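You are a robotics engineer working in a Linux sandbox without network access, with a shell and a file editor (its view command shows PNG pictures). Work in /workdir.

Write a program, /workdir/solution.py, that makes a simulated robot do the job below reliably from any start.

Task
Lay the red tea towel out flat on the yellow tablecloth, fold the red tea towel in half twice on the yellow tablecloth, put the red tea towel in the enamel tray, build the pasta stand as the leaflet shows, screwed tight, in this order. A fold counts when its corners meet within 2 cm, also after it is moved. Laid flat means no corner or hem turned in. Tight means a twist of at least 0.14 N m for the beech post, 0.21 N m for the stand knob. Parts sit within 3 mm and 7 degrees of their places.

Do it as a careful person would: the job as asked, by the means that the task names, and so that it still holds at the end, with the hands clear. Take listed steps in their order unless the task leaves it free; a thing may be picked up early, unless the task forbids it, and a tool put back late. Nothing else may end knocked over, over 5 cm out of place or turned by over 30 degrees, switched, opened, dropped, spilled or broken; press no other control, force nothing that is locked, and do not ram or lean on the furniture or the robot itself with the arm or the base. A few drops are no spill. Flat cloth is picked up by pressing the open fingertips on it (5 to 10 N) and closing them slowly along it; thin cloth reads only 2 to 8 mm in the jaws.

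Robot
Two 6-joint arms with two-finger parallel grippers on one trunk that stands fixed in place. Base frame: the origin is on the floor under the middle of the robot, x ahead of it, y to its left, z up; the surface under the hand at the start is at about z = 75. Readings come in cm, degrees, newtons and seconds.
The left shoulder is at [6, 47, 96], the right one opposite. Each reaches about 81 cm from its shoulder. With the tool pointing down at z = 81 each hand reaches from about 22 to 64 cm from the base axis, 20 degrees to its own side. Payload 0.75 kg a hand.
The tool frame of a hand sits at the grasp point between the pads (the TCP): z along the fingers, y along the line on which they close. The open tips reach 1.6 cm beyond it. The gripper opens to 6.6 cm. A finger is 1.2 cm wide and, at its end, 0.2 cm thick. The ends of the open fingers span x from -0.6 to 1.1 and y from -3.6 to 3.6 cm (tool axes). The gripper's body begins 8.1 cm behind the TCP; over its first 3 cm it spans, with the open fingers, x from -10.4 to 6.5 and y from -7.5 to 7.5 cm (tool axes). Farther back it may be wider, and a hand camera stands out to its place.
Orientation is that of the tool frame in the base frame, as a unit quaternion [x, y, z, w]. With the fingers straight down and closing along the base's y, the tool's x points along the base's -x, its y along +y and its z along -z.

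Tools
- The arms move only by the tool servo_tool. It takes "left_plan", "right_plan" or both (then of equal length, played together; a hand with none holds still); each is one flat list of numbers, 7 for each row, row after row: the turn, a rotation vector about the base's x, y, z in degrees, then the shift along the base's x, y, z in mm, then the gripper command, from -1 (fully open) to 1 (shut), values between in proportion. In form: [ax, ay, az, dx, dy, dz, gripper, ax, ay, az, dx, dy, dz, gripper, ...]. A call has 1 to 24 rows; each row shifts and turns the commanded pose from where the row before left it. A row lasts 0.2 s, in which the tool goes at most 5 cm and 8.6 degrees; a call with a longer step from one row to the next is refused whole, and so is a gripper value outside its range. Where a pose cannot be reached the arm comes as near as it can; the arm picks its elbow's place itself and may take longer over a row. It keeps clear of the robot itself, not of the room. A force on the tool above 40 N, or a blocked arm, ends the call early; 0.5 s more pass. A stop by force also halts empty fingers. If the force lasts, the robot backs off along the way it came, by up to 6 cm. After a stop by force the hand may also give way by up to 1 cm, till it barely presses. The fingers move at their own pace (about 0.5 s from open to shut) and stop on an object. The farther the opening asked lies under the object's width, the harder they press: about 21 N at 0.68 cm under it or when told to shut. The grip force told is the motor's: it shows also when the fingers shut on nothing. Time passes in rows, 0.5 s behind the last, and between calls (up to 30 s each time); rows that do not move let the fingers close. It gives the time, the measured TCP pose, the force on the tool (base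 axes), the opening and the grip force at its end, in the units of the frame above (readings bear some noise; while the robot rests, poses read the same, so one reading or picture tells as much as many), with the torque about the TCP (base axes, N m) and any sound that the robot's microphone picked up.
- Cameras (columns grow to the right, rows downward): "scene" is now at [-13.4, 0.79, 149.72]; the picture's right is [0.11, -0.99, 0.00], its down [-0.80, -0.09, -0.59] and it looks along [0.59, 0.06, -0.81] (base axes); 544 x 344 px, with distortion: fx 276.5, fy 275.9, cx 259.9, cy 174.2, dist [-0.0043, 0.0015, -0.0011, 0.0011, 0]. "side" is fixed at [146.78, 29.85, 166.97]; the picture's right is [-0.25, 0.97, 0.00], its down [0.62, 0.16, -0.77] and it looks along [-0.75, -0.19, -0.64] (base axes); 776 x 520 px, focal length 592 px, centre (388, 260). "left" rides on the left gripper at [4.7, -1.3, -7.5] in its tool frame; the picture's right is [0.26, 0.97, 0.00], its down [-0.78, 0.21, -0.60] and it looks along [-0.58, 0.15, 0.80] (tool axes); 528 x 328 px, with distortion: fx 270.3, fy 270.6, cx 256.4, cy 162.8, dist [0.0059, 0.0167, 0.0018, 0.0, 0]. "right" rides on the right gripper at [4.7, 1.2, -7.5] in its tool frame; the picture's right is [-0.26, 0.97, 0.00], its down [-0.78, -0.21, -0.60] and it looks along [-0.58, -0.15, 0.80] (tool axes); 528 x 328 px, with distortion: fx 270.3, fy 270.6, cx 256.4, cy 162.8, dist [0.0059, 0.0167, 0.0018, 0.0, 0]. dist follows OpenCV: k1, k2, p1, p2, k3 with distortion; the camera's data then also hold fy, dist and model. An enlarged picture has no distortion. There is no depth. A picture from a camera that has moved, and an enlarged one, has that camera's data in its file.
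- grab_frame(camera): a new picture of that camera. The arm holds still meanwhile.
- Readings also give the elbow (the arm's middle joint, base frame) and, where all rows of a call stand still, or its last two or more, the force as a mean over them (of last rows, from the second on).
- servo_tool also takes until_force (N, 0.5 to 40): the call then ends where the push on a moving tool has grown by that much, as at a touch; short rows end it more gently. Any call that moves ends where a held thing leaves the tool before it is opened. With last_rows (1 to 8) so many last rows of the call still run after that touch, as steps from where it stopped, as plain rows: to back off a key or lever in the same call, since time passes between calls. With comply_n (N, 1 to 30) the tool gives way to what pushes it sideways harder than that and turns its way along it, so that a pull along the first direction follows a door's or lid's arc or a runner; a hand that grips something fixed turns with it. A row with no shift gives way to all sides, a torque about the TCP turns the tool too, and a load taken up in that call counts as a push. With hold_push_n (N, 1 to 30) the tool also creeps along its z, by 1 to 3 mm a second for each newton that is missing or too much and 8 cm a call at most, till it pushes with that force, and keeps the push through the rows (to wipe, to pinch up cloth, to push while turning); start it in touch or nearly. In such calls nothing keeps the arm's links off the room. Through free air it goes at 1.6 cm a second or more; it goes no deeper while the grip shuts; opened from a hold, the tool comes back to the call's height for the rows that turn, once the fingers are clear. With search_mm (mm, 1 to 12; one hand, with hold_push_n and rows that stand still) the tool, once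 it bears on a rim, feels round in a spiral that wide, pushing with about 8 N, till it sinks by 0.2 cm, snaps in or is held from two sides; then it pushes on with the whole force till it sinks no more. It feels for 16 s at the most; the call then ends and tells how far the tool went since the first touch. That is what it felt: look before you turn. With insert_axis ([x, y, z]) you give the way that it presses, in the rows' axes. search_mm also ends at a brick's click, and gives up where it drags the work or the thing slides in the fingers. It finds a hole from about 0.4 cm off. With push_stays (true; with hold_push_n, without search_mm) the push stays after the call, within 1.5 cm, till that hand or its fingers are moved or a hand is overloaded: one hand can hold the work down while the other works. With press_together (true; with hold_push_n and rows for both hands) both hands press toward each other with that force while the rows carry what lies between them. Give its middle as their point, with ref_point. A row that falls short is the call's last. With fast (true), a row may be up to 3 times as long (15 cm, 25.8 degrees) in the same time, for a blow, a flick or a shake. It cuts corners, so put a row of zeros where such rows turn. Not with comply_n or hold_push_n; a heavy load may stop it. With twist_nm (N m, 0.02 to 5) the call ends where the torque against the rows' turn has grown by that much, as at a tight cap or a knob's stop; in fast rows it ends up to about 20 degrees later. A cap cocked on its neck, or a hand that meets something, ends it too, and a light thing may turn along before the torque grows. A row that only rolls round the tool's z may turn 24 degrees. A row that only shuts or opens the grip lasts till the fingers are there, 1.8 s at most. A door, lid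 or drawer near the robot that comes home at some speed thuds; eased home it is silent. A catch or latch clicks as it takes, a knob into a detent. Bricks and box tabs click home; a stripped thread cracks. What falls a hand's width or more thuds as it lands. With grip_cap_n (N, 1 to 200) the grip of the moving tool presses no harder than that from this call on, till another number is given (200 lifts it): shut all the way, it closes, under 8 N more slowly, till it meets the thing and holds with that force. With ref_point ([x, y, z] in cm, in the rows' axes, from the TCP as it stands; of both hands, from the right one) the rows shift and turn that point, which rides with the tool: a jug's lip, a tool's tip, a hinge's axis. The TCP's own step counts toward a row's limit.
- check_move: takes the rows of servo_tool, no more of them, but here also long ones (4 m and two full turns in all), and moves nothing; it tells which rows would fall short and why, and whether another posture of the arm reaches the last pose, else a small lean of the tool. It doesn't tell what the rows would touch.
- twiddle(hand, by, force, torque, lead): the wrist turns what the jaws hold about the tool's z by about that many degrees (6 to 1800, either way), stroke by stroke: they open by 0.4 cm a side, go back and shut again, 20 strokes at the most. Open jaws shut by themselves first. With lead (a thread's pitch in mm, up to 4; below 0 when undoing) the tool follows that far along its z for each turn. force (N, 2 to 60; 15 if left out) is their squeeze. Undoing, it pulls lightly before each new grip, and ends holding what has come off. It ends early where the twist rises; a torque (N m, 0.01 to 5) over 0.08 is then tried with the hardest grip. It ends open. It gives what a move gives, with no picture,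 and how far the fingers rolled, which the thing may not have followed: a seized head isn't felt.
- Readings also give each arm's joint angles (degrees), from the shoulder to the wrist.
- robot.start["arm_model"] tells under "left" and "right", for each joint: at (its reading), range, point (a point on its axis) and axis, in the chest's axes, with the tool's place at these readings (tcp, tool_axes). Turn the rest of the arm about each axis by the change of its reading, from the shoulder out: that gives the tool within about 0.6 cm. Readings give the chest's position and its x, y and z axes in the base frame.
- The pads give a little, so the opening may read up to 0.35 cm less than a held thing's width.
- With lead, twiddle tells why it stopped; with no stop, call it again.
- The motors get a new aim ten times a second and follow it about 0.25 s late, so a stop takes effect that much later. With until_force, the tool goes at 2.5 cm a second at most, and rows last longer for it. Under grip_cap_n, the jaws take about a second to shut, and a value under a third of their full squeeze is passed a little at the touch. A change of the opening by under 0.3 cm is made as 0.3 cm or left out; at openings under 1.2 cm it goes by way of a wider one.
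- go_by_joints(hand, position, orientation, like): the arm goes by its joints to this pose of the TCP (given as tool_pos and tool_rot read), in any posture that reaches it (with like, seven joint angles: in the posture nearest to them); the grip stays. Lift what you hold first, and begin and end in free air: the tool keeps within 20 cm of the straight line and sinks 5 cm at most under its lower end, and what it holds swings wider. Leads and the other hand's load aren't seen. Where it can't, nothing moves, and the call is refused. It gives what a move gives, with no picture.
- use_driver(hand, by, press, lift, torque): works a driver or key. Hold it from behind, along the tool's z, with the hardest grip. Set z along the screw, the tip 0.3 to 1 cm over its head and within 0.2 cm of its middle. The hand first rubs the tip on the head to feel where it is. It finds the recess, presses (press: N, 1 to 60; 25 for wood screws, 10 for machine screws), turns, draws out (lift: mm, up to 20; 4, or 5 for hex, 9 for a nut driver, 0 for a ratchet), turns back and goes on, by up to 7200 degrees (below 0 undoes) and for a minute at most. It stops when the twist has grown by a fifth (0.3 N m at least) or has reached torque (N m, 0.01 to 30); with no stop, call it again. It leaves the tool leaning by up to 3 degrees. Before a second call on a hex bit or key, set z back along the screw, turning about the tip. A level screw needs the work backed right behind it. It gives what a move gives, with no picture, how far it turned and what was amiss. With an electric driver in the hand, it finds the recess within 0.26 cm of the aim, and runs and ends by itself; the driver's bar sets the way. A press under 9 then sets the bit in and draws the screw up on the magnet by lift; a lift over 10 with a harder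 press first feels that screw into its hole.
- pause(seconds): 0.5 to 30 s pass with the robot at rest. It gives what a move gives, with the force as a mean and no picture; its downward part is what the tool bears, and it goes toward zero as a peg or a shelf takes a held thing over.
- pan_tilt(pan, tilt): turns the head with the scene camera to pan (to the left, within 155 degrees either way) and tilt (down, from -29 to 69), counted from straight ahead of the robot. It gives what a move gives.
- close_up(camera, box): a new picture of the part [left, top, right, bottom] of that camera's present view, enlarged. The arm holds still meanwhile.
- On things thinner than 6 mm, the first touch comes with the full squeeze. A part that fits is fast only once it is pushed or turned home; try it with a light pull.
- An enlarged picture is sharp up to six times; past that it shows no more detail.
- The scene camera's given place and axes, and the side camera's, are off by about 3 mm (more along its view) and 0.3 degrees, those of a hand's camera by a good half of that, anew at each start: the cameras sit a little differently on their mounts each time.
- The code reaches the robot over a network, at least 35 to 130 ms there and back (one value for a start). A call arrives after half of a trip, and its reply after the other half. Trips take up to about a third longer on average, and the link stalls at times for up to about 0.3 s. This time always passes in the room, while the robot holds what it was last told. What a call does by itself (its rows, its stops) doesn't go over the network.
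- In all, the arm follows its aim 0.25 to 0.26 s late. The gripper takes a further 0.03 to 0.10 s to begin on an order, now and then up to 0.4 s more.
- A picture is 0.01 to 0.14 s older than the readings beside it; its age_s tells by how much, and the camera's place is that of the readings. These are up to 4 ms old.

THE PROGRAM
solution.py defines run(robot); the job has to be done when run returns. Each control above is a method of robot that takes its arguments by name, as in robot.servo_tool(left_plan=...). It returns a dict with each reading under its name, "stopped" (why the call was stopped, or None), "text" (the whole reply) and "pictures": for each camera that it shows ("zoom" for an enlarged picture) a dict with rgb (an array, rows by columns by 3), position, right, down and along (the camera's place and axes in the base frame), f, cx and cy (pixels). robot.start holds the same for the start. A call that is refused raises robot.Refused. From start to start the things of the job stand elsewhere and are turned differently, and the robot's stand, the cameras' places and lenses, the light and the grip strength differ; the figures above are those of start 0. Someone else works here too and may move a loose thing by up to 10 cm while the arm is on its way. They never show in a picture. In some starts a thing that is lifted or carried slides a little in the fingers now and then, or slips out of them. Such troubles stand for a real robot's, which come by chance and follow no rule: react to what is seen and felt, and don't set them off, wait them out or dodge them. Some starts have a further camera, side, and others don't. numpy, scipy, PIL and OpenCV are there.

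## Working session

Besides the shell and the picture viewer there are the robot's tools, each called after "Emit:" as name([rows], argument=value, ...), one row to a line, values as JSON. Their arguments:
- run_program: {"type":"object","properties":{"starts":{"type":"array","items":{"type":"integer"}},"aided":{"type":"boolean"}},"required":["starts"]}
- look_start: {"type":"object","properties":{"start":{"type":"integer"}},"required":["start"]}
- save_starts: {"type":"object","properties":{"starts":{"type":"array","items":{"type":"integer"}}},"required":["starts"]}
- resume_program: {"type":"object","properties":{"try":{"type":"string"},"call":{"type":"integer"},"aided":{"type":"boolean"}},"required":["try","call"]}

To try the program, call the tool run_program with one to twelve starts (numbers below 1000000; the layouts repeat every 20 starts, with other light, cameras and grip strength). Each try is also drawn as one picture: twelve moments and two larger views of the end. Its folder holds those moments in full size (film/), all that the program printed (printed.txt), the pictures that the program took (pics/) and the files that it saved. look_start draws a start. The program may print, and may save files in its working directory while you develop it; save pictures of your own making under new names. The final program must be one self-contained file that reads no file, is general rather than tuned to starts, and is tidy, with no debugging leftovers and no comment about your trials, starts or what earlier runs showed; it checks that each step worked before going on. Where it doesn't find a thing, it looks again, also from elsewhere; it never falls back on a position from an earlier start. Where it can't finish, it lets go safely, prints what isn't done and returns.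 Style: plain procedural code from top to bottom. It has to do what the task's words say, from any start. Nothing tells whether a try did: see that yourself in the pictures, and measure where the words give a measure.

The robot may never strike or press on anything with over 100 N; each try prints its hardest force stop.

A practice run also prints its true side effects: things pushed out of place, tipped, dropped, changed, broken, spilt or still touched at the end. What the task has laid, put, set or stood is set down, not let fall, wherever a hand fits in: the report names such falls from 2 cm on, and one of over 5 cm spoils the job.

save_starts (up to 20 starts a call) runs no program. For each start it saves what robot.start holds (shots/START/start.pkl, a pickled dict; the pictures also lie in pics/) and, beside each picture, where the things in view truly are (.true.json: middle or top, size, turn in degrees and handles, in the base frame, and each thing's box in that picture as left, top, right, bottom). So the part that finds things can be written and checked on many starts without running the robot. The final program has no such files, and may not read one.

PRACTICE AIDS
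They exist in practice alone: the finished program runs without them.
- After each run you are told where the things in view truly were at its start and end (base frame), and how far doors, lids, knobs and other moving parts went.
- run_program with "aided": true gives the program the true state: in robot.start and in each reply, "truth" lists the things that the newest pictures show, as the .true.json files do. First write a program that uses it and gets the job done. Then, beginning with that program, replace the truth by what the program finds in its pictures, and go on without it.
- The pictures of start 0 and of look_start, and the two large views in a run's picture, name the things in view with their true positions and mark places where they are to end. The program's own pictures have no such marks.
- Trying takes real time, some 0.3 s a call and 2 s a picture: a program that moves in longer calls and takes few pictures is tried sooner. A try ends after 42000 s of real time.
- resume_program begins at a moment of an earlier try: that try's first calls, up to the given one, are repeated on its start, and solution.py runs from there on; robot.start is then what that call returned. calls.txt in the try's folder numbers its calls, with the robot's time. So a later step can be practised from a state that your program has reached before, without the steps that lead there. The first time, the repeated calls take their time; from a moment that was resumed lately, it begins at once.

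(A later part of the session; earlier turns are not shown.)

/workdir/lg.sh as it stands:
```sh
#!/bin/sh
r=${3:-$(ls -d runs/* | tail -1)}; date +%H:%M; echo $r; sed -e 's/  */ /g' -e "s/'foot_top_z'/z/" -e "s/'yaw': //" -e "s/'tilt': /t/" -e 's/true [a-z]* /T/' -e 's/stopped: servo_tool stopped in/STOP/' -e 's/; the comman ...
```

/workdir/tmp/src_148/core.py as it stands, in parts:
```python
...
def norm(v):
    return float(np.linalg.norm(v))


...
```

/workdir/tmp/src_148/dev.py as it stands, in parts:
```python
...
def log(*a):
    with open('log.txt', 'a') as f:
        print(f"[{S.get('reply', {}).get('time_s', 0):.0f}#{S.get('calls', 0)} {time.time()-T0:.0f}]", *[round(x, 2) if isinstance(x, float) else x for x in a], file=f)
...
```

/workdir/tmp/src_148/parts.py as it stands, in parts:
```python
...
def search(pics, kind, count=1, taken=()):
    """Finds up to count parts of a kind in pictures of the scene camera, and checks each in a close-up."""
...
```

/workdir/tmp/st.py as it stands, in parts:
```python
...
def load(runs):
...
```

```bash
cd /workdir; cat tmp/ov1.py | head -20; cat > tmp/rg.py <<'E'
import sys,glob,re,os,numpy as np
f=lambda s:np.array([float(x) for x in s.split()])
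for run in sys.argv[1:]:
  for d in sorted(glob.glob(f'runs/{run}_*')):
    if not os.path.exists(d+'/log.txt'): continue
    t=open(d+'/log.txt').read().split('PASS')[0]
    def allm(seg,k): return [(float(m[0]),float(m[1]),f(m[2]),f(m[3]),f(m[4]),float(m[5])) for m in re.findall(r'OVERLAP %d short\s*(\S+) over\s*(\S+) in \[([^]]*)\] side \[([^]]*)\] z \[([^]]*)\] W(\S+)'%k,seg)]
    a=t.split('checkpoint in'); m2=allm(a[0],2)
    if not m2: continue
    segs=t.split('EVEN')
    m1=allm(t,1)
    if len(segs)>2: e=[allm(s,1)[-1] for s in segs[:2]]
    else: e=m1[:1]+m1[-1:]
    ex=[f(x) for x in re.findall(r'SWING.*excess \[([^]]*)\]',t.split('checkpoint fold1')[0])][-1]
    ex2=[f(x) for x in re.findall(r'SWING.*excess \[([^]]*)\]',t)][-1]
    def s(m): return 'c1 %4.1f %4.1f c2 %4.1f %4.1f D %4.1f G %4.1f z%4.1f W%3.1f'%(m[2][1]-m[2][0],m[3][1]-m[3][0],m[2][2]-m[2][0],m[3][2]-m[3][0],m[2][3]-m[2][2],m[3][2]-m[3][3],m[4][3]-m[4][0],m[5])
    m3=allm(a[1],2) if len(a)>1 else []
    print(d.split('start')[1],'%4.1f%5.1f'%tuple(ex),'b',*['%4.1f'%(x[2][0]-x[2][1]) for x in e],'lat',*['%4.1f'%(x[3][0]-x[3][1]) for x in e],'|',s(m2[0])[13:],'|',s(m3[0]) if m3 else '')
E
python3 tmp/rg.py 152 153 155 156
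```

```text
import sys,glob,re,os
for run in sys.argv[1:]:
  for d in sorted(glob.glob(f'runs/{run}_*')):
    if not os.path.exists(d+'/log.txt'): continue
    L=[]; 
    for l in open(d+'/log.txt'):
        if 'PASS' in l: break
        L.append(l)
    t=''.join(L)
    f=lambda s:[float(x) for x in s.split()]
    def get(seg,n,which=-1):
        m=re.findall(r'OVERLAP %d short\s*(\S+) over\s*(\S+) in \[([^]]*)\] side \[([^]]*)\] z \[([^]]*)\] (W\S+)'%n,seg)
        if not m: return None
        m=m[which]; return f(m[2]),f(m[3]),f(m[4])
    segs=t.split('] EVEN')
    if len(segs)<3: continue
    A,B=get(segs[0],1),get(segs[1],1); C=get(t,2,0); a=t.split('checkpoint in'); D=get(a[1],2) if len(a)>1 else None
    p=lambda X,i,j:'(%4.1f %4.1f %4.1f)'%tuple(x[j]-x[i] for x in X) if X else '-'
    e=re.findall(r'ERR now W\S+ (01\S+) (32\S+)',t.split('checkpoint fold2')[0])
    print(d.split('start')[1],'A',p(A,0,1),'B',p(B,0,1),e[-1] if e else '','| f2 01',p(C,0,1),'32',p(C,3,2),'| in 32',p(D,3,2))
140  0.2  0.4 b  0.1 -0.5 lat  0.0 -0.2 | c2 -0.5  1.3 D  1.7 G  1.5 z 1.9 W2.6 | c1  0.3  0.4 c2 -0.1  2.2 D  1.0 G  1.0 z 0.6 W2.4
141  0.2  0.2 b  0.3 -0.5 lat  0.1 -0.2 | c2 -0.1  0.9 D  1.4 G  1.7 z 1.0 W2.3 | c1  0.1  0.9 c2  0.2  0.9 D  1.2 G  0.7 z 2.7 W3.0
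142  0.1  0.1 b -0.1 -0.3 lat -0.1  0.3 | c2  0.0  0.3 D  1.5 G  1.2 z-0.2 W1.9 | c1  0.1  0.7 c2  0.1  1.3 D  0.6 G  0.8 z-0.1 W1.3
144  0.6  0.1 b  0.4 -0.1 lat -0.3 -0.4 | c2 -0.7  0.3 D  3.2 G  0.7 z 2.1 W3.7 | c1  0.0  0.6 c2 -0.7  0.6 D  3.2 G -0.3 z 1.9 W3.6
145 -1.7 -1.0 b  1.1  3.1 lat  1.3 -1.8 | c2 -0.2 -2.4 D  0.8 G -2.7 z 1.4 W3.3 | 
146 -0.2  0.6 b  0.8 -0.7 lat -0.4  0.5 | c2 -1.3  1.0 D  2.5 G  1.8 z 0.3 W3.1 | 
147  0.4  0.1 b -0.2 -0.8 lat -0.3  0.3 | c2 -0.2  1.0 D  1.4 G  1.5 z-0.3 W2.1 | c1  0.0  0.4 c2  0.2  1.0 D  0.8 G  1.2 z-0.3 W1.4
170 -0.6  0.0 b  1.1 -0.2 lat  0.3  0.0 | c2 -0.5 -0.2 D  2.1 G  1.2 z 0.3 W2.4 | c1  0.0  0.2 c2 -0.5  1.3 D  0.9 G  0.8 z 0.6 W1.5
171 -0.5  0.6 b  1.2  0.5 lat -0.7 -0.7 | c2 -0.6  1.2 D  1.3 G  1.2 z 0.5 W2.3 | 
180 -0.2 -0.1 b  0.7 -0.2 lat  0.7 -0.1 | c2 -0.6  0.8 D  2.0 G  1.1 z 2.2 W2.9 | c1 -0.2  0.1 c2 -0.1  1.5 D  1.2 G  0.8 z 1.6 W2.1
181 -0.2  0.5 b  0.5 -0.5 lat -0.1  0.3 | c2 -0.3  1.2 D  1.5 G  1.2 z 1.6 W2.4 | c1  0.5  0.6 c2  0.0  1.8 D  0.6 G  1.1 z 0.7 W1.9
182 -0.5  0.2 b  0.9 -0.7 lat -0.4  0.4 | c2 -0.6  1.1 D  1.0 G  1.4 z 0.6 W1.7 | c1 -0.1  0.1 c2 -0.2  1.2 D  1.0 G  1.2 z 0.6 W1.6
183 -0.1  0.2 b  0.2 -0.5 lat -0.2  0.0 | c2 -0.1  0.9 D  1.6 G  1.7 z 1.0 W2.4 | c1 -0.1 -2.5 c2  0.0 -2.1 D  0.3 G  1.6 z 3.4 W5.0
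185 -0.3  0.2 b  0.8 -0.7 lat  0.1 -0.7 | c2 -0.3  0.2 D  1.6 G  1.3 z 1.9 W2.8 | c1  0.1 -0.4 c2  0.0  0.0 D  0.4 G  1.8 z-0.4 W2.1
186 -0.6 -0.1 b  1.2  0.5 lat  0.5 -0.3 | c2 -0.4 -1.0 D  1.1 G -1.7 z 1.9 W3.9 | 
188 -0.1  0.5 b -0.3 -1.6 lat -0.7  0.1 | c2 -0.5  2.0 D  0.9 G  1.3 z 0.3 W2.3 | c1  0.1  0.6 c2 -0.5  2.5 D  1.0 G  1.3 z 0.4 W2.5
189  0.0  0.1 b -0.1 -0.5 lat  0.5 -0.5 | c2 -0.5  1.1 D  2.0 G  1.9 z 1.5 W3.1 | c1  0.3  0.8 c2 -0.1  1.0 D  1.5 G  1.7 z 0.7 W2.3
192  0.1  0.4 b  0.0 -0.3 lat  0.1 -0.2 | c2  8.4  0.5 D  0.3 G  0.6 z 1.7 W8.8 | 
193 -0.1  0.2 b  0.9 -0.4 lat -0.3  0.5 | c2 -0.3  1.4 D  1.5 G  1.8 z-0.1 W2.3 | c1 -0.2 -0.3 c2 -0.5  1.2 D  0.8 G  1.3 z 0.2 W1.5
197 -0.1 -0.4 b  1.2 -0.4 lat  0.1  0.0 | c2 -0.1 -0.6 D  2.1 G  1.2 z 1.7 W3.1 | c1  0.4 -0.5 c2  0.3  0.2 D  1.3 G  0.5 z 1.0 W2.0
200  0.0  0.3 b -0.2 -0.1 lat  0.5 -0.2 | c2 -0.6  0.9 D  2.3 G  2.0 z 0.1 W3.1 | 
201  0.2  0.0 b  0.0 -0.1 lat  0.5 -0.6 | c2 -1.7  0.8 D  1.4 G  1.2 z 1.4 W2.3 | c1  0.5  0.4 c2 -0.3  0.6 D  1.3 G  1.8 z 0.4 W2.3
202 -0.2  0.4 b  0.7 -0.6 lat -0.4  0.1 | c2 -0.5  0.6 D  1.2 G  1.0 z 0.9 W1.6 | c1  0.2  0.3 c2 -0.2  0.7 D  1.2 G  0.6 z 0.6 W1.4
203  0.4  0.4 b -0.5 -0.5 lat  0.2 -0.3 | c2 -0.3  0.5 D  1.0 G  1.5 z 1.5 W2.1 | c1  0.3  0.7 c2  0.3  0.3 D  0.3 G  1.6 z-0.1 W2.0
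204 -1.0  0.6 b  0.4 -0.9 lat  0.1  0.2 | c2 -1.2  1.1 D  0.9 G  1.2 z 1.5 W1.8 | 
205 -0.2  0.3 b -0.3 -1.1 lat -0.4 -0.5 | c2 -1.0  1.9 D  0.9 G  1.5 z 1.2 W2.1 | 
206 -0.6  0.3 b -0.8 -0.7 lat  0.4 -0.4 | c2 -0.1  1.3 D  2.1 G  2.3 z 1.1 W3.2 | c1  0.6 -0.4 c2  0.1  1.4 D  0.1 G  1.8 z 2.2 W2.4
207 -1.3  0.6 b  3.1 -0.5 lat -1.8  1.5 | c2 -1.1 -4.1 D  3.8 G -0.1 z 0.2 W5.0 | c1 -5.9 -1.5 c2 -9.2 -1.6 D  1.7 G -0.8 z 0.2 W9.4
210  0.1  0.5 b -0.3 -1.0 lat  0.4 -0.5 | c2 -3.0  0.6 D  4.0 G  1.9 z 0.2 W4.4 | 
211  0.1  0.1 b -0.1 -0.1 lat  0.5  0.0 | c2 -1.7  0.6 D  0.6 G  1.1 z 0.5 W1.8 | c1  0.1  0.4 c2 -1.1  0.6 D  3.4 G  0.8 z 2.2 W4.1
240 -0.4  0.1 b  0.8 -0.2 lat  0.2 -0.2 | c2 -1.2  0.7 D  2.3 G  0.7 z 1.9 W3.2 | c1 -0.4  1.1 c2 -2.7  3.2 D 12.1 G -14.4 z-0.3 W20.0
242 -0.1  0.3 b -0.1 -1.0 lat -0.1  0.0 | c2 -2.4  2.5 D  0.6 G  1.3 z 0.6 W3.5 | c1 -0.5  0.6 c2 -2.3  3.0 D  0.9 G  1.3 z-0.5 W3.8
243  0.0 -0.1 b  0.4 -0.8 lat -0.4  0.4 | c2 -1.3  0.8 D  2.2 G  1.7 z 1.0 W3.4 | c1  1.1 -0.5 c2 -0.4  1.1 D  0.6 G  2.0 z 0.0 W3.8
244 -0.4  0.3 b -0.2 -0.4 lat  0.3 -0.3 | c2 -0.5  0.3 D  1.9 G  1.0 z-0.2 W2.2 | c1  0.3 -2.3 c2 -12.9  0.1 D  2.2 G  2.3 z 1.2 W13.5
246 -0.5  0.2 b  0.7 -0.4 lat  0.1  0.2 | c2 -1.1  1.6 D  2.2 G  1.6 z 2.3 W3.0 | c1  0.4  0.5 c2 -1.2  1.9 D  1.6 G  1.2 z 1.5 W2.3
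247  0.1  0.5 b -0.1 -0.4 lat  0.4  0.0 | c2 -1.1  1.0 D  1.1 G  1.0 z 1.0 W1.7 | c1  0.1  0.4 c2 -0.1  1.8 D  1.1 G  1.3 z 0.6 W2.3
248  0.1  0.2 b  0.5 -0.3 lat  0.5 -0.1 | c2 -2.8  1.5 D  3.8 G  2.0 z 1.7 W4.5 | c1  1.1 -0.1 c2 -1.1  2.0 D  1.6 G  2.8 z 0.6 W4.1
249 -0.3 -0.1 b  0.9 -0.2 lat -0.3  0.1 | c2 -0.7  0.4 D  1.7 G  0.7 z 1.4 W2.2 | c1  0.2  0.3 c2 -0.5  0.5 D  1.2 G  0.6 z 0.3 W1.4
251 -0.4  0.3 b -0.1 -0.7 lat  0.1  0.0 | c2 -0.9  1.4 D  1.2 G  1.2 z 1.3 W1.8 | c1  0.4  0.1 c2 -0.8  0.8 D  1.5 G  1.0 z 1.8 W2.1
258 -0.1  0.2 b  0.2 -0.9 lat  0.1 -0.1 | c2 -0.9  1.2 D  1.6 G  1.5 z 1.4 W2.3 | 
```

```bash
cd /workdir && cat lr.sh; for s in 244 258; do grep -n "checkpoint fold2" -A26 runs/156_start$s/log.txt | grep -v "seen\|edge off" | sed 's/right \[.*//' | cut -c1-170; echo; done
```

```text
#!/bin/sh
# lr.sh RUN_startK from to [exclude] [width]
./lg.sh "${4:-zzzz}" ${5:-170} runs/$1 | awk -F'[# ]' -v a=$2 -v b=$3 '$2+0>=a && $2+0<=b' | sed 's/^[0-9]*#//'
245:[558#324 1333] checkpoint fold2
247-[561#326 1337] packet [14.62 19.48]
248-[561#326 1337]    ERR now W2.2 01:0.3(-0.2,-0.2,0.0) 03:1.6(-1.4,-0.7,0.2) 02:0.7(0.5,0.3,-0.3)
250-[565#329 1342] OVERLAP 2 short  1.7 over  0.4 in [1.6 1.8 1.1 3. ] side [1.  0.8 1.3 0.3] z [1.1 1.1 1.4 0.9] W2.2
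252-[570#333 1350]     down left [28.9 29.8 75.7] t-5.17 o4.96 F[1.1 0.3 2.4] 
253-[572#334 1356]     bear left [29.  29.7 75.6] t-5.26 o4.96 F[-1.   1.6 13.5] 
254-[572#334 1356]     pressed left [29.  29.7 75.6] t-5.26 o4.96 F[-1.   1.6 13.5] 
255-[573#336 1365]   stopped: servo_tool stopped in row 4 (left hand): the held thing left the tool; the commanded pose is now the measured one
256-[573#336 1365]     bear left [28.6 29.4 75.6] t-5.41 o2.62 F[-2.2 -0.5  4.6] 
257-[575#338 1373]    ERR JOGGED W3.3 01:0.3(0.0,0.3,0.0) 03:2.5(-1.7,-0.8,-1.6) 02:3.3(-1.4,0.5,-2.9)
258-[583#341 1400]     bear left [28.8 30.4 76.6] t-0.04 o0.17 F[ 2.9 -3.3  4.1] 
259-[583#341 1400]     pat left [28.8 30.4 76.6] t-0.04 o0.17 F[ 2.9 -3.3  4.1] 
260-[586#343 1413]     bear left [28.1 31.3 76.5] t-0.06 o0.17 F[ 2.6 -3.3  7.3] 
261-[586#343 1413]     pat left [28.1 31.3 76.5] t-0.06 o0.17 F[ 2.6 -3.3  7.3] 
262-[586#344 1418]    ERR PATTED W8.2 01:0.2(0.1,0.2,-0.1) 03:8.2(-7.4,3.4,-1.1) 02:6.6(-5.2,2.7,-3.0)
263-[593#347 1428] OVERLAP 2 short  1.9 over  0.2 in [0.8 0.9 1.5 4.3] side [3.8 4.2 0.4 0.4] z [0.7 0.8 0.1 2.6] W5.4
265-[598#351 1437]     down left [27.1 33.7 75.8] t-5.13 o4.98 F[-2.   3.1 11.9] 
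266-[600#352 1446]     bear left [27.1 33.7 75.8] t-5.13 o4.98 F[ 0.   2.3 10.2] 
267-[600#352 1446]     pressed left [27.1 33.7 75.8] t-5.13 o4.98 F[ 0.   2.3 10.2] 
268-[602#354 1457]     bear left [26.4 33.2 75.7] t-5.36 o2.65 F[ 5.9  2.8 14. ] 
269-[603#356 1462]    ERR JOGGED W4.3 01:0.3(-0.1,0.3,-0.1) 03:4.1(-1.9,-3.5,-0.9) 02:3.6(-0.6,-3.5,0.3)
270-[610#359 1476]     bear left [26.9 34.7 76.3] t-0.19 o0.0 F[ 2.8 -2.2 -2.4] 
271-[610#359 1476]     pat left [26.9 34.7 76.3] t-0.19 o0.0 F[ 2.8 -2.2 -2.4] 

277:[656#375 1469] checkpoint fold2
279-[660#377 1474] packet [14.64 19.55]
280-[660#377 1474]    ERR now W2.3 01:0.5(-0.4,0.1,-0.2) 03:1.6(-0.8,-0.2,-1.4) 02:1.6(0.9,1.1,-0.7)
282-[664#380 1479] OVERLAP 2 short  1.4 over  0.5 in [1.7 2.1 0.8 2.4] side [0.3 0.4 1.5 0. ] z [0.1 0.3 0.8 1.5] W2.3
284-[673#387 1496]     down left [27.3 30.5 75.4] t-4.83 o4.99 F[ 2.3 -0.3  1.2] 
285-[675#388 1502]     bear left [27.4 30.6 75. ] t-5.26 o4.99 F[-0.1  0.2 12.8] 
286-[675#388 1502]     pressed left [27.4 30.6 75. ] t-5.26 o4.99 F[-0.1  0.2 12.8] 
287-[676#390 1510]     bear left [26.8 30.4 75. ] t-5.36 o3.17 F[ 6.8 -1.1  8.1] 
288-[677#392 1515]    ERR JOGGED W3.1 01:0.4(-0.3,0.0,-0.3) 03:2.2(-0.9,-0.4,-2.0) 02:3.1(-0.6,1.3,-2.8)
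289-[685#395 1542]     bear left [27.5 31.  76.4] t-0.11 o0.09 F[ 3.7 -3.3  0.3] 
290-[685#395 1542]     pat left [27.5 31.  76.4] t-0.11 o0.09 F[ 3.7 -3.3  0.3] 
291-[688#397 1552]     bear left [26.5 32.1 76.4] t-0.01 o0.09 F[ 1.8 -1.5  3.6] 
292-[688#397 1552]     pat left [26.5 32.1 76.4] t-0.01 o0.09 F[ 1.8 -1.5  3.6] 
293-[689#398 1556]    ERR PATTED W7.9 01:0.5(-0.3,0.1,-0.4) 03:7.9(-6.6,-0.3,-4.4) 02:5.2(-3.1,1.5,-3.9)
294-[696#401 1566] OVERLAP 2 short  1.9 over  0.3 in [0.7 1.  1.3 3.4] side [ 2.7  2.8  1.6 -0.1] z [0.1 0.4 1.1 1.3] W4.1
296-[704#407 1576]     down left [26.9 32.5 75.6] t-4.94 o4.99 F[ 2.1 -1.   2.5] 
297-[705#408 1581]     bear left [27.  32.5 75.2] t-5.09 o5.03 F[-0.  -0.1 10.8] 
298-[705#408 1581]     pressed left [27.  32.5 75.2] t-5.09 o5.03 F[-0.  -0.1 10.8] 
299-[707#410 1590]     bear left [26.2 32.2 75.1] t-5.16 o2.66 F[ 6.3 -0.8 10.4] 
300-[708#412 1596]    ERR JOGGED W3.2 01:0.5(-0.2,0.1,-0.4) 03:3.2(-1.8,-2.3,-1.2) 02:1.4(-0.3,-1.2,-0.7)
301-[716#415 1608]     bear left [26.7 33.7 76.2] t0.02 o0.0 F[ 3.6 -2.7 -1.4] 
302-[716#415 1608]     pat left [26.7 33.7 76.2] t0.02 o0.0 F[ 3.6 -2.7 -1.4] 
303-[719#417 1614]     bear left [25.8 34.5 76.3] t-1.86 o0.0 F[-3.5  1.7  1.6] 
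```

```bash
cd /workdir && cat tmp/vv.py; ls runs/156_start244/pics | grep -E "^05(6[5-9]|7[0-9])" | tr '\n' ' '; ls runs/156_start258/pics | grep -E "^06(6[4-9]|7[0-9])" | tr '\n' ' '
```

```text
# vv.py COLS W run:pattern ... : raw pictures of several runs
import sys,pickle,glob,numpy as np,cv2,os
os.path.exists("/workdir/tmp/m.png") and os.remove("/workdir/tmp/m.png")
cols,W=int(sys.argv[1]),int(sys.argv[2]);ims=[]
for a in sys.argv[3:]:
    r,n,*sl=a.split(':',2);fs=sorted(glob.glob(f'/workdir/runs/{r}*/pic_*{n}.pkl'))
    for f in eval(f"fs[{sl[0]}]") if sl else fs:
        p=pickle.load(open(f,'rb'));p=p['rgb'] if isinstance(p,dict) else p
        im=cv2.resize(np.ascontiguousarray(p[...,::-1]).astype(np.uint8),(W,int(W*.64)),interpolation=cv2.INTER_AREA);cv2.putText(im,r+' '+os.path.basename(f)[4:-4],(4,14),0,.5,(255,0,0));ims.append(im)
while len(ims)%cols: ims.append(ims[0]*0)
cv2.imwrite('/workdir/tmp/m.png',np.vstack([np.hstack(ims[i:i+cols]) for i in range(0,len(ims),cols)]))
```

```bash
cd /workdir && ls runs/156_start244 | grep -E "^pic_05(6[5-9]|7[0-9])" | tr '\n' ' '; ls runs/156_start258 | grep -E "^pic_06(6[4-9]|7[0-9])" | tr '\n' ' '; grep -n "def look" -A25 src/dev.py | head -50
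```

```text
pic_0666_scene.pkl pic_0667_left.pkl pic_0675_scene.pkl pic_0676_left.pkl 39:def look(camera, *a, **k):
40-    return keep(camera, _look(camera, *a, **k))
41-_follow = follow
42-def follow(ways, *a, **k):
43-    before = {h: (S['q'][h].copy(), S['slack'][h].copy()) for h in ways}
44-    r = _follow(ways, *a, **k)
45-    with open('moves.pkl', 'ab') as f:
46-        pickle.dump((S['calls'], before, {h: np.array(w) for h, w in ways.items()}, {h: (S['q'][h], S['slack'][h], S['force'][h], r[h + '_moment']) for h in ways}, k), f)
47-    return r
48-def text2(r):
49-    for l in r['text'].split('\n'):
50-        if any(k in l.lower() for k in ('sound', 'click', 'crack', 'thud', 'heard')): log('   |', l[:200])
51-def begin(robot, hands=HANDS):
52-    if resume(robot): return
53-    setup(robot); mount_cameras(robot.start); survey()
54-    log({k: v[0] for k, v in S['parts'].items()})
55-    for hand in hands:
56-        r = calibrate(hand, VIEWS[hand]); log(hand, len(r) // 6, S['errors'][hand], float(np.sqrt((r ** 2).mean())))
57-        park(hand)
58-    checkpoint('cal')
```

```bash
cd /workdir && sed -n 1,38p src/dev.py; ls runs/156_start244 | grep -E "^pic_05[5-9]" | tr '\n' ' '; ls runs/156_start244 | grep -c pic_; ls runs/156_start244/pics | wc -l;  ls runs/156_start244/pics | tail -3; df -h /workdir | tail -1
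```

```text
import pickle, base64, zlib, traceback, time
np.set_printoptions(precision=2, suppress=True, linewidth=200)
T0 = time.time()
def log(*a):
    with open('log.txt', 'a') as f:
        print(f"[{S.get('reply', {}).get('time_s', 0):.0f}#{S.get('calls', 0)} {time.time()-T0:.0f}]", *[round(x, 2) if isinstance(x, float) else x for x in a], file=f)
def lean_copy(x):
    if isinstance(x, dict):
        return {k: lean_copy(v) for k, v in x.items() if k not in ('robot', 'pictures', 'truth') and not isinstance(k, tuple) and not (k == 'rgb' and 'eye' in x)}
    if isinstance(x, list): return [lean_copy(v) for v in x]
    return x
def checkpoint(name):
    pickle.dump(lean_copy(S), open(f'cp_{name}.pkl', 'wb')); log('checkpoint', name)
def dump(name, x):
    pickle.dump(x, open(name + '.pkl', 'wb'))
LIMIT = 900
_call = call
def call(name, **args):
    if time.time() - T0 > LIMIT: checkpoint('limit'); raise RuntimeError('time limit')
    r = _call(name, **args)
    S['calls'] = S.get('calls', 0) + 1
    if 'truth' in r: S['truth'] = r['truth']
    if r.get('stopped'): log('  stopped:', name, str(r['stopped'])[:150])
    return r
def truth(name=None):
    t = S['truth']; t = t['things'] if isinstance(t, dict) else t
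    return t if name is None else next((o for o in t if name in o['name']), None)
def resume(robot):
    if not STATE: return False
    S.clear(); S.update(pickle.loads(zlib.decompress(base64.b64decode(STATE)))); S['robot'] = robot
    S.setdefault('held', {}); S.setdefault('built', []); S.setdefault('filled', []); S.setdefault('strays', set()); S.setdefault('aim', {h: forward(h, S['q'][h] + S['slack'][h])[1] for h in HANDS})
    return True
def keep(name, pic):
    dump(f"pic_{S['calls']:04d}_{name}", {k: v for k, v in pic.items() if not isinstance(k, tuple)})
    return pic
_look = look
132
276
488_zoom.png
490_zoom.json
490_zoom.png
/dev/vda        252G   18G   64G  22% /
```

```bash
cd /workdir && ls runs/156_start244 | grep -E "^pic_03(29|3[0-9])" | tr '\n' ' '; ls runs/156_start258 | grep -E "^pic_03(8[0-9]|9[0-2])" | tr '\n' ' '; python3 tmp/vv.py 3 480 156_start244:0331_left 156_start244:0335_left 156_start244:0337_left 156_start258:038[2-4]_left 156_start258:0389_left 156_start258:0391_left
```

```text
pic_0329_left.pkl pic_0331_left.pkl pic_0335_left.pkl pic_0337_left.pkl pic_0380_left.pkl pic_0382_left.pkl pic_0389_left.pkl pic_0391_left.pkl 
```

View /workdir/tmp/m.png

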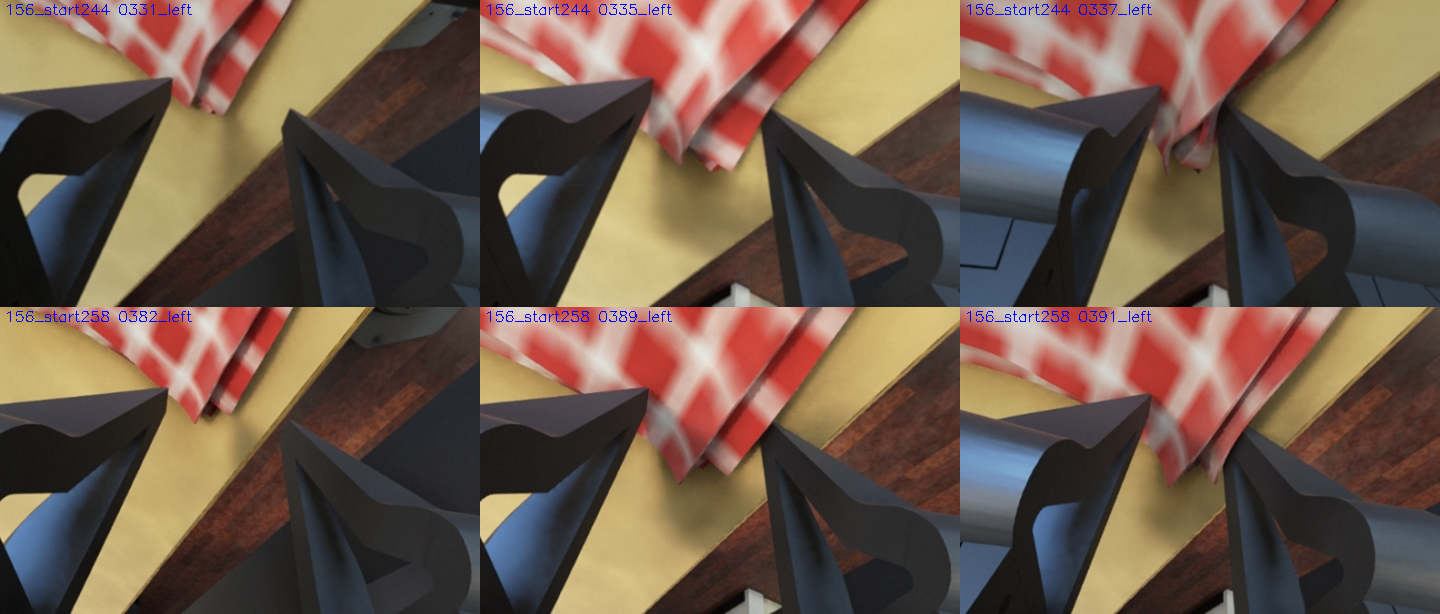

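```bash
cd /workdir && cat > tmp/jg.py <<'E'
# jg.py FOLD RUNS: crops of the hand camera at each first jog (pressed | closed)
import sys,glob,re,os,pickle,numpy as np,cv2
fold=sys.argv[1]; ims=[]
for run in sys.argv[2:]:
  for d in sorted(glob.glob(f'/workdir/runs/{run}_*')):
    if not os.path.exists(d+'/log.txt'): continue
    t=open(d+'/log.txt').read().split('PASS')[0]
    key={'1':'checkpoint turned','2':'checkpoint fold2','3':'checkpoint in'}[fold]
    if key not in t: continue
    t=t.split(key)[1].split('checkpoint')[0]
    m=re.search(r'#(\d+) \d+\]\s+pressed left \[([^]]*)\]',t)
    if not m: continue
    n=int(m.group(1)); fs=[f for k in range(n,n+5) for f in glob.glob(d+'/pic_%04d_left.pkl'%k)][:2]
    ov=re.findall(r'OVERLAP \d short\s*(\S+) over\s*\S+ in \[([^]]*)\]',t); D=['%.1f'%(float(o[1].split()[-1])-float(o[1].split()[-2])) for o in ov]
    if len(fs)<2: continue
    im=np.hstack([cv2.resize(np.ascontiguousarray(pickle.load(open(f,'rb'))['rgb'][40:220,150:370,::-1]).astype(np.uint8),(165,135),interpolation=cv2.INTER_AREA) for f in fs])
    cv2.putText(im,d.split('start')[1]+' z'+m.group(2).split()[2]+' D '+' '.join(D),(4,128),0,.45,(255,0,0));ims.append(im)
while len(ims)%4: ims.append(ims[0]*0)
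cv2.imwrite('/workdir/tmp/m.png',np.vstack([np.hstack(ims[i:i+4]) for i in range(0,len(ims),4)]))
E
python3 tmp/jg.py 2 152 153 155 156
```

```text
(no output)
```

View /workdir/tmp/m.png

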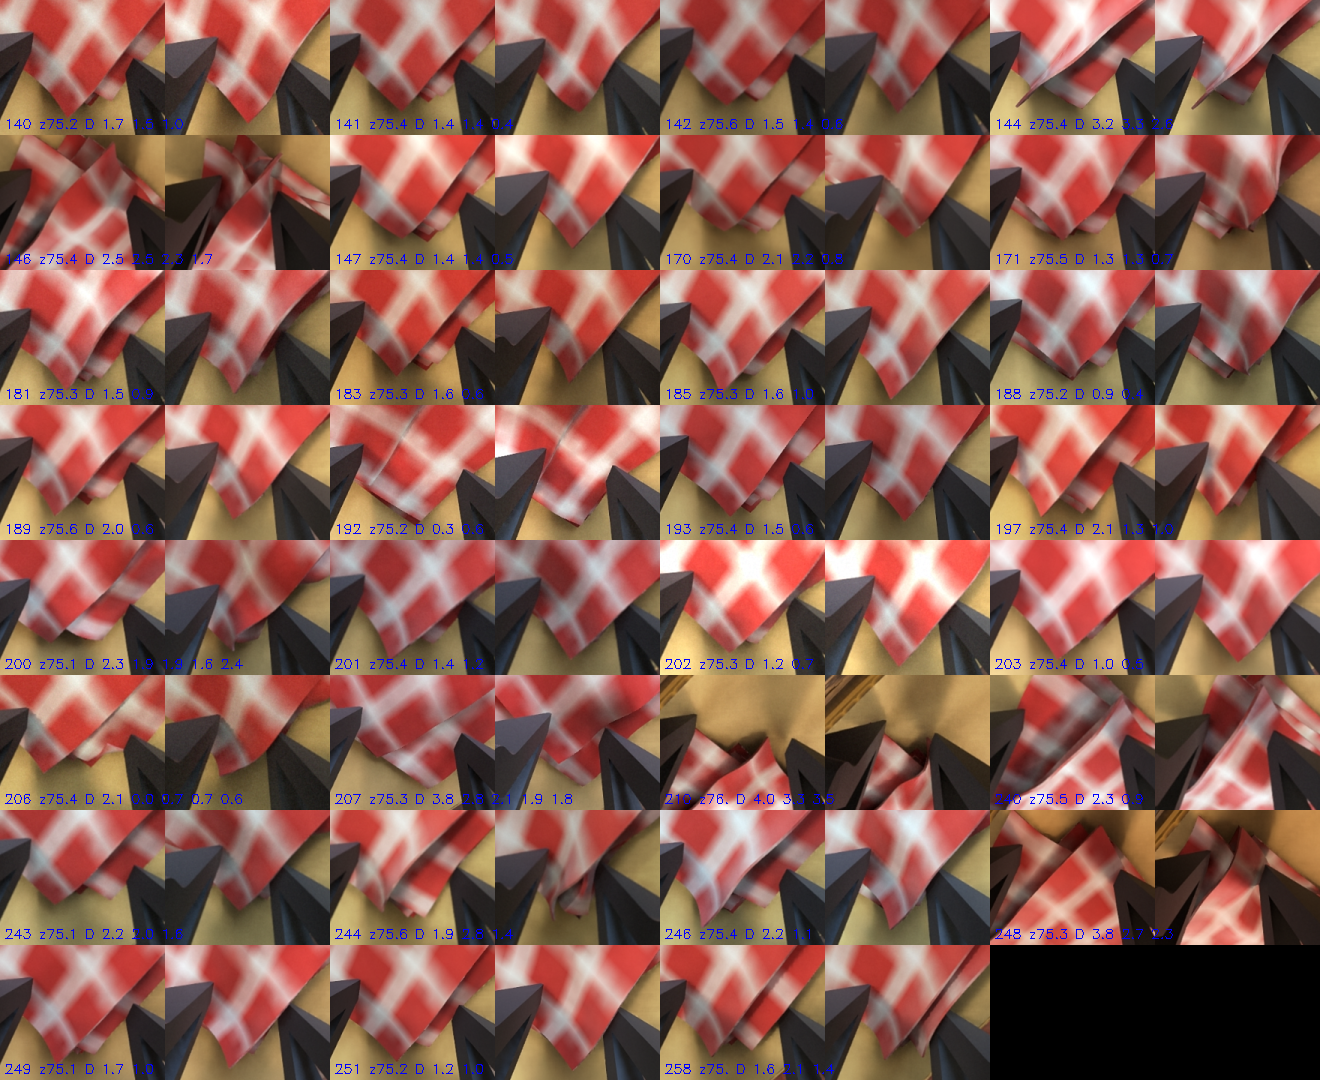

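```bash
cd /workdir && cat > tmp/bf.py <<'E'
import sys,glob,re,os,numpy as np
np.set_printoptions(precision=1,suppress=True,linewidth=200,sign=' ',floatmode='fixed')
def C(l,k): return np.array(l.split(k)[1].split('open')[0].replace('|','').split(),float).reshape(4,3)
for run in sys.argv[1:]:
  for d in sorted(glob.glob(f'runs/{run}_*')):
    if not os.path.exists(d+'/log.txt'): continue
    L=open(d+'/log.txt').read().split('PASS')[0].split('checkpoint even2')
    if len(L)<2: continue
    L=L[1].split('\n'); g=lambda k:[l for l in L if k in l]
    if not g('] before '): continue
    side=float(g('overhang')[0].split('overhang')[1].split()[0]); c=C(g('] before ')[0],'] before ')
    h=np.array(g('round left')[0].split('left [')[1].split(']')[0].split(),float)
    w=[re.search(r'W(\S+)',g('ERR '+k)[0]).group(1) if g('ERR '+k) else '-' for k in ('CLAMPED','HANGS','IN','PATTED')]
    o=g('clamped left')[0].split(' o')[1].split()[0] if g('clamped left') else ''
    print(d.split('start')[1],'x',c[:,0]-h[0],'y',c[:,1]-h[1],'z',c[:,2]-75,'hand y%.1f z%.1f'%(h[1]-side,h[2]-75),o,'W%.1f'%max(np.linalg.norm(a-b) for a in c for b in c),*w)
E
python3 tmp/bf.py 152 153 155 156; grep -h "checkpoint in" -A40 runs/156_start247/log.txt | grep -v "seen\|tray" | sed 's/right \[.*//' | cut -c1-170 | head -16
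```

```text
180 x [-1.5 -1.7 -2.4 -1.0] y [ 1.2  3.1  2.4  3.9] z [-4.2 -3.4 -2.5 -0.9] hand y0.7 z-0.9 0.48 W4.3 3.3 3.2 2.1 2.1
181 x [-1.7 -1.8 -2.6 -1.2] y [ 1.5  2.7  2.2  2.7] z [-3.3 -1.5 -1.1  1.9] hand y0.8 z-0.8 0.58 W5.4 1.5 1.6 1.8 1.6
182 x [-0.6 -0.4 -1.6 -0.1] y [ 1.2  3.8  3.2  3.7] z [-3.9 -1.7 -1.4 -1.5] hand y0.7 z-0.9 0.59 W3.5 3.3 3.3 1.8 1.6
183 x [-3.4 -3.6 -4.0 -2.9] y [ 0.2  2.3  2.5  3.3] z [-5.2 -3.8 -3.2 -3.0] hand y0.7 z-1.0 0.57 W3.8 6.0 5.7 5.2 5.6
185 x [-2.7 -2.2 -2.8 -1.3] y [ 2.3  3.5  3.5  4.5] z [-3.4 -2.1 -2.2  0.4] hand y0.7 z-1.0 0.6 W4.6 2.9 2.8 1.8 2.0
186 x [-3.9 -2.9 -3.3 -3.9] y [ 2.0  3.5  4.0  1.2] z [-1.7 -1.1  2.4  1.5] hand y0.7 z-0.8 0.46 W4.6 4.5 3.4 8.9 -
188 x [-0.2 -0.3 -2.0 -0.9] y [ 1.5  2.9  1.9  2.7] z [-3.3 -0.9 -0.3  0.1] hand y0.8 z-0.8 0.59 W3.7 2.5 2.6 2.5 2.5
189 x [-1.3 -1.6 -2.4 -1.2] y [ 0.7  2.2  2.2  2.9] z [-3.9 -2.1 -2.0 -0.9] hand y0.8 z-0.8 0.61 W3.7 2.2 2.5 2.3 2.3
192 x [-1.0 -1.3  5.9  6.7] y [ 1.3  2.5 -0.9 -0.5] z [-3.9 -1.9  1.4  0.7] hand y0.8 z-0.9 0.32 W9.1 7.9 3.5 1.7 -
193 x [-1.8 -1.8 -2.7 -1.6] y [ 1.9  3.5  2.9  4.0] z [-4.2 -2.0 -1.5 -1.0] hand y0.8 z-0.9 0.6 W3.8 2.6 2.5 1.4 1.9
197 x [-2.8 -2.3 -2.6 -1.5] y [ 1.5  2.7  2.2  2.3] z [-1.0  0.0  0.6  1.2] hand y0.7 z-0.8 0.91 W2.7 1.6 1.4 1.9 1.8
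201 x [ 0.7  0.6 -0.3  1.5] y [ 0.2  0.0  0.7  1.5] z [-0.9 -0.2 -0.2  0.8] hand y1.1 z-0.9 3.0 W2.3 2.9 2.8 2.4 2.5
202 x [-1.6 -1.6 -2.0 -1.0] y [ 2.0  2.9  3.2  3.0] z [-2.3 -0.9 -0.8 -0.2] hand y0.5 z-0.8 0.57 W2.4 1.1 1.1 1.3 1.4
203 x [-2.2 -2.5 -2.7 -1.4] y [ 2.0  1.7  2.0  2.8] z [-1.2 -0.8 -0.7  1.1] hand y0.7 z-1.0 0.36 W2.6 2.1 2.2 2.1 2.0
205 x [ 4.6  4.7  3.4  4.4] y [ 0.9  0.7  0.1  0.9] z [ 0.2  0.3  0.4  1.2] hand y0.8 z-0.9  W1.5 - - - -
206 x [-1.9 -1.1 -3.7 -1.7] y [ 1.3  2.2  2.3  3.2] z [-2.3 -0.7  0.3 -0.1] hand y0.6 z-0.9 1.03 W3.3 3.4 3.6 2.4 2.1
207 x [-2.5  1.3 -1.6 -0.1] y [ 0.1  1.8  2.3  2.5] z [-0.7 -2.7 -4.2 -1.9] hand y0.6 z-0.9 0.36 W4.6 4.7 4.0 9.4 9.4
211 x [-0.3 -0.5 -2.0 -0.8] y [ 1.6  1.6  2.2  2.7] z [-0.6 -0.3 -0.3  0.9] hand y0.7 z-0.9 0.68 W1.9 3.8 3.8 4.1 2.1
240 x [-0.9 -0.4 -2.3 -1.4] y [ 1.4  1.6  1.3  2.1] z [-2.1 -1.6 -1.5  0.5] hand y0.7 z-0.9 0.35 W2.7 4.6 1.6 2.3 4.5
242 x [ 2.1  1.9 -1.4  0.0] y [ 2.3  2.6  2.6  3.5] z [-2.8 -1.8 -1.1 -0.9] hand y0.8 z-0.7 0.57 W3.9 4.0 4.4 3.7 3.8
243 x [-2.6 -0.9 -3.8 -1.5] y [ 1.7  2.2  2.2  3.1] z [-2.1 -1.0 -1.7 -0.8] hand y0.5 z-1.0 0.61 W3.0 3.6 3.6 3.7 3.8
244 x [-3.2 -3.4 -1.8 -0.4] y [ 0.8  0.6  2.3  3.3] z [-0.9 -0.7 -3.6 -2.4] hand y0.7 z-0.9 0.28 W4.4 6.3 2.1 11.4 11.3
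246 x [-1.1 -1.1 -3.0 -1.2] y [ 2.7  2.7  2.2  3.2] z [-1.8 -0.8 -0.5  1.8] hand y0.8 z-1.0 1.26 W3.6 2.2 2.4 2.4 2.4
247 x [-1.0 -1.0 -2.5 -1.1] y [ 2.2  2.7  2.7  3.2] z [-2.4 -1.2 -1.0  0.5] hand y0.8 z-0.7 0.55 W3.1 1.7 1.8 2.3 2.1
248 x [-1.6 -0.5 -4.4 -1.5] y [ 2.3  2.7  1.7  3.0] z [-1.9 -1.2 -1.7 -0.8] hand y0.6 z-1.0 0.63 W4.1 4.1 4.5 3.6 3.4
249 x [-1.2 -1.4 -2.4 -1.4] y [ 3.3  3.3  3.3  3.3] z [-0.9 -0.8 -0.5  2.0] hand y0.7 z-1.0 0.6 W2.9 1.3 1.5 1.3 1.5
251 x [-0.6 -0.6 -2.1 -0.9] y [ 1.6  2.0  1.6  2.6] z [-2.8 -1.8 -1.4  0.1] hand y0.7 z-0.8 0.46 W3.1 1.5 1.7 1.9 2.2
258 x [-2.4 -2.4 -1.6  0.4] y [-0.4  2.0  3.0  3.3] z [-3.1 -1.4 -1.2 -0.8] hand y0.9 z-0.9 0.43 W5.2 4.3 4.2 - -
[558#305 1183] checkpoint in
[561#307 1188] rim 0.15
[561#309 1190] rim 0.15
[565#311 1193] vacated 0.0
[578#318 1247] rim 0.14
[582#321 1252] OVERLAP 2 short  1.2 over  0.0 in [-0.3 -0.2 -0.4  0.7] side [-0.3  0.1  1.5  0.2] z [0.1 0.5 1.6 0.7] W2.3
[584#323 1254] edge off left -0.29 110
[587#325 1260]   stopped: servo_tool stopped in row 4 (left hand): the force on the tool passed its limit at 52 N (the readings are from after the stop); the commanded po
[587#325 1260]     down left [42.2 56.8 78. ] t-4.97 o4.96 F[ 1.1 -1.   2.8] 
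[588#326 1262]     bear left [42.2 56.8 78. ] t-5.01 o4.99 F[-3.  -1.3  7.7] 
[588#326 1262]     pressed left [42.2 56.8 78. ] t-5.01 o4.99 F[-3.  -1.3  7.7] 
[590#328 1266]     bear left [42.  57.5 77.8] t-5.04 o3.36 F[ 0.6 -2.2  2.4] 
[591#330 1270]    ERR JOGGED W2.3 01:0.6(0.4,0.1,-0.4) 03:1.2(0.5,0.9,-0.6) 02:2.3(1.8,-0.1,-1.5)
[596#333 1282]     bear left [43.3 57.  75.9] t-0.16 o0.0 F[-3.6 -1.2  2.2] 
[596#333 1282]     pat left [43.3 57.  75.9] t-0.16 o0.0 F[-3.6 -1.2  2.2] 
[598#335 1291]     bear left [44.5 57.9 76.2] t0.13 o0.0 F[-4.1 -1.7  1.8] 
```

```bash
cd /workdir && for s in 240 242 243 246 247 248 249 251; do echo $s; grep -h "checkpoint even2" -A22 runs/156_start$s/log.txt | grep -E "overhang|stroked|\] seen" | tail -n +2 | sed 's/right \[.*//; s/open.*//; s/^[^]]*]//; s/ 75\.  *\]/]/g' | cut -c1-150 | tail -3; done
```

```text
240
     stroked left [31.7 76.2 76.8] t-0.09 o0.0 F[-2.3 -5.9  7.6] 
 overhang 77.7 tip [30.59 80.8 ] yaw 67 [-0.9   0.56  0.  ]
 seen 30.3 79.8 72.9 | 30.8 80.0 73.4 | 28.9 79.7 73.5 | 29.8 80.5 75.5 | 
242
     stroked left [30.5 75.4 75.6] t-0.34 o0.0 F[-2.5 -4.9  7.1] 
 overhang 76.9 tip [30.08 80.75] yaw 55 [-0.11 -0.06  0.  ]
 seen 33.1 80.0 72.2 | 32.9 80.3 73.2 | 29.6 80.3 73.9 | 31.0 81.2 74.1 | 
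243
     stroked left [32.3 75.5 75.5] t0.21 o0.0 F[-3.1 -5.7  8. ] 
 overhang 77.1 tip [32.08 80.28] yaw 57 [-0.9   0.61  0.  ]
 seen 30.3 79.3 72.9 | 32.0 79.8 74.0 | 29.1 79.8 73.3 | 31.4 80.7 74.2 | 
246
     stroked left [31.4 70.  75.4] t-0.13 o0.0 F[-2.4 -6.   6.5] 
 overhang 71.5 tip [30.19 74.58] yaw 67 [-0.31  0.57  0.  ]
 seen 29.7 75.0 73.2 | 29.7 75.0 74.2 | 27.8 74.5 74.5 | 29.6 75.5 76.8 | 
247
     stroked left [31.5 75.  75.4] t0.05 o0.0 F[-2.8 -4.7  6.2] 
 overhang 76.5 tip [32.45 79.71] yaw 47 [-0.96  0.56  0.  ]
 seen 32.0 79.5 72.6 | 32.0 80.0 73.8 | 30.5 80.0 74.0 | 31.9 80.5 75.5 | 
248
     stroked left [31.9 75.3 75.7] t0.04 o0.0 F[-1.9 -5.8  8.1] 
 overhang 76.9 tip [30.39 80.09] yaw 67 [-0.5   0.46  0.  ]
 seen 29.4 79.8 73.1 | 30.5 80.2 73.8 | 26.6 79.2 73.3 | 29.5 80.5 74.2 | 
249
     stroked left [31.5 73.9] t-0.27 o0.0 F[-2.5 -6.2  5.7] 
 overhang 75.5 tip [30.53 78.48] yaw 64 [-0.57  0.74  0.  ]
 seen 30.2 79.5 74.1 | 30.0 79.5 74.2 | 29.0 79.5 74.5 | 30.0 79.5 77.0 | 
251
     stroked left [31.2 76.  76.1] t0.05 o0.0 F[-2.5 -5.5  5.7] 
 overhang 77.5 tip [29.85 80.74] yaw 67 [-0.56  0.42  0.  ]
 seen 30.1 79.8 72.2 | 30.1 80.2 73.2 | 28.6 79.8 73.6 | 29.8 80.8 75.1 | 
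```

```bash
cd /workdir && python3 - <<'E'
import json,glob
for s in (0,2,3,6,7,8,9,11):
    for f in glob.glob(f'shots/{s}/pics/*.true.json'):
        t=json.load(open(f)); t=t['things'] if isinstance(t,dict) else t
        o=[o for o in t if 'cloth' in o['name'] or 'table' in o['name']]
        if o: print(s,[{k:v for k,v in x.items() if k not in('box','name')} for x in o]); break
E
for s in 240 249 251; do n=$(grep -h "overhang" runs/156_start$s/log.txt | tail -1 | sed 's/^[^#]*#//; s/ .*//'); ls runs/156_start$s | grep "^pic.*left" | awk -F_ -v n=$n '$2+0>=n' | head -4 | sed "s/pic_/156_start$s:/; s/.pkl//"; done > tmp/l.txt; python3 tmp/vv.py 4 380 $(cat tmp/l.txt)
```

```text
0 [{'top': [58.6, 16.1, 75.0], 'size': [119.0, 72.0], 'yaw': -90.0}]
2 [{'top': [58.6, 16.1, 75.0], 'size': [119.0, 72.0], 'yaw': -90.0}]
3 [{'top': [58.6, 16.1, 75.0], 'size': [119.0, 72.0], 'yaw': -90.0}]
6 [{'top': [58.6, 11.1, 75.0], 'size': [119.0, 72.0], 'yaw': -90.0}]
7 [{'top': [58.6, 16.1, 75.0], 'size': [119.0, 72.0], 'yaw': -90.0}]
8 [{'top': [58.6, 16.1, 75.0], 'size': [119.0, 72.0], 'yaw': -90.0}]
9 [{'top': [58.6, 16.1, 75.0], 'size': [119.0, 72.0], 'yaw': -90.0}]
11 [{'top': [58.6, 16.1, 75.0], 'size': [119.0, 72.0], 'yaw': -90.0}]
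```

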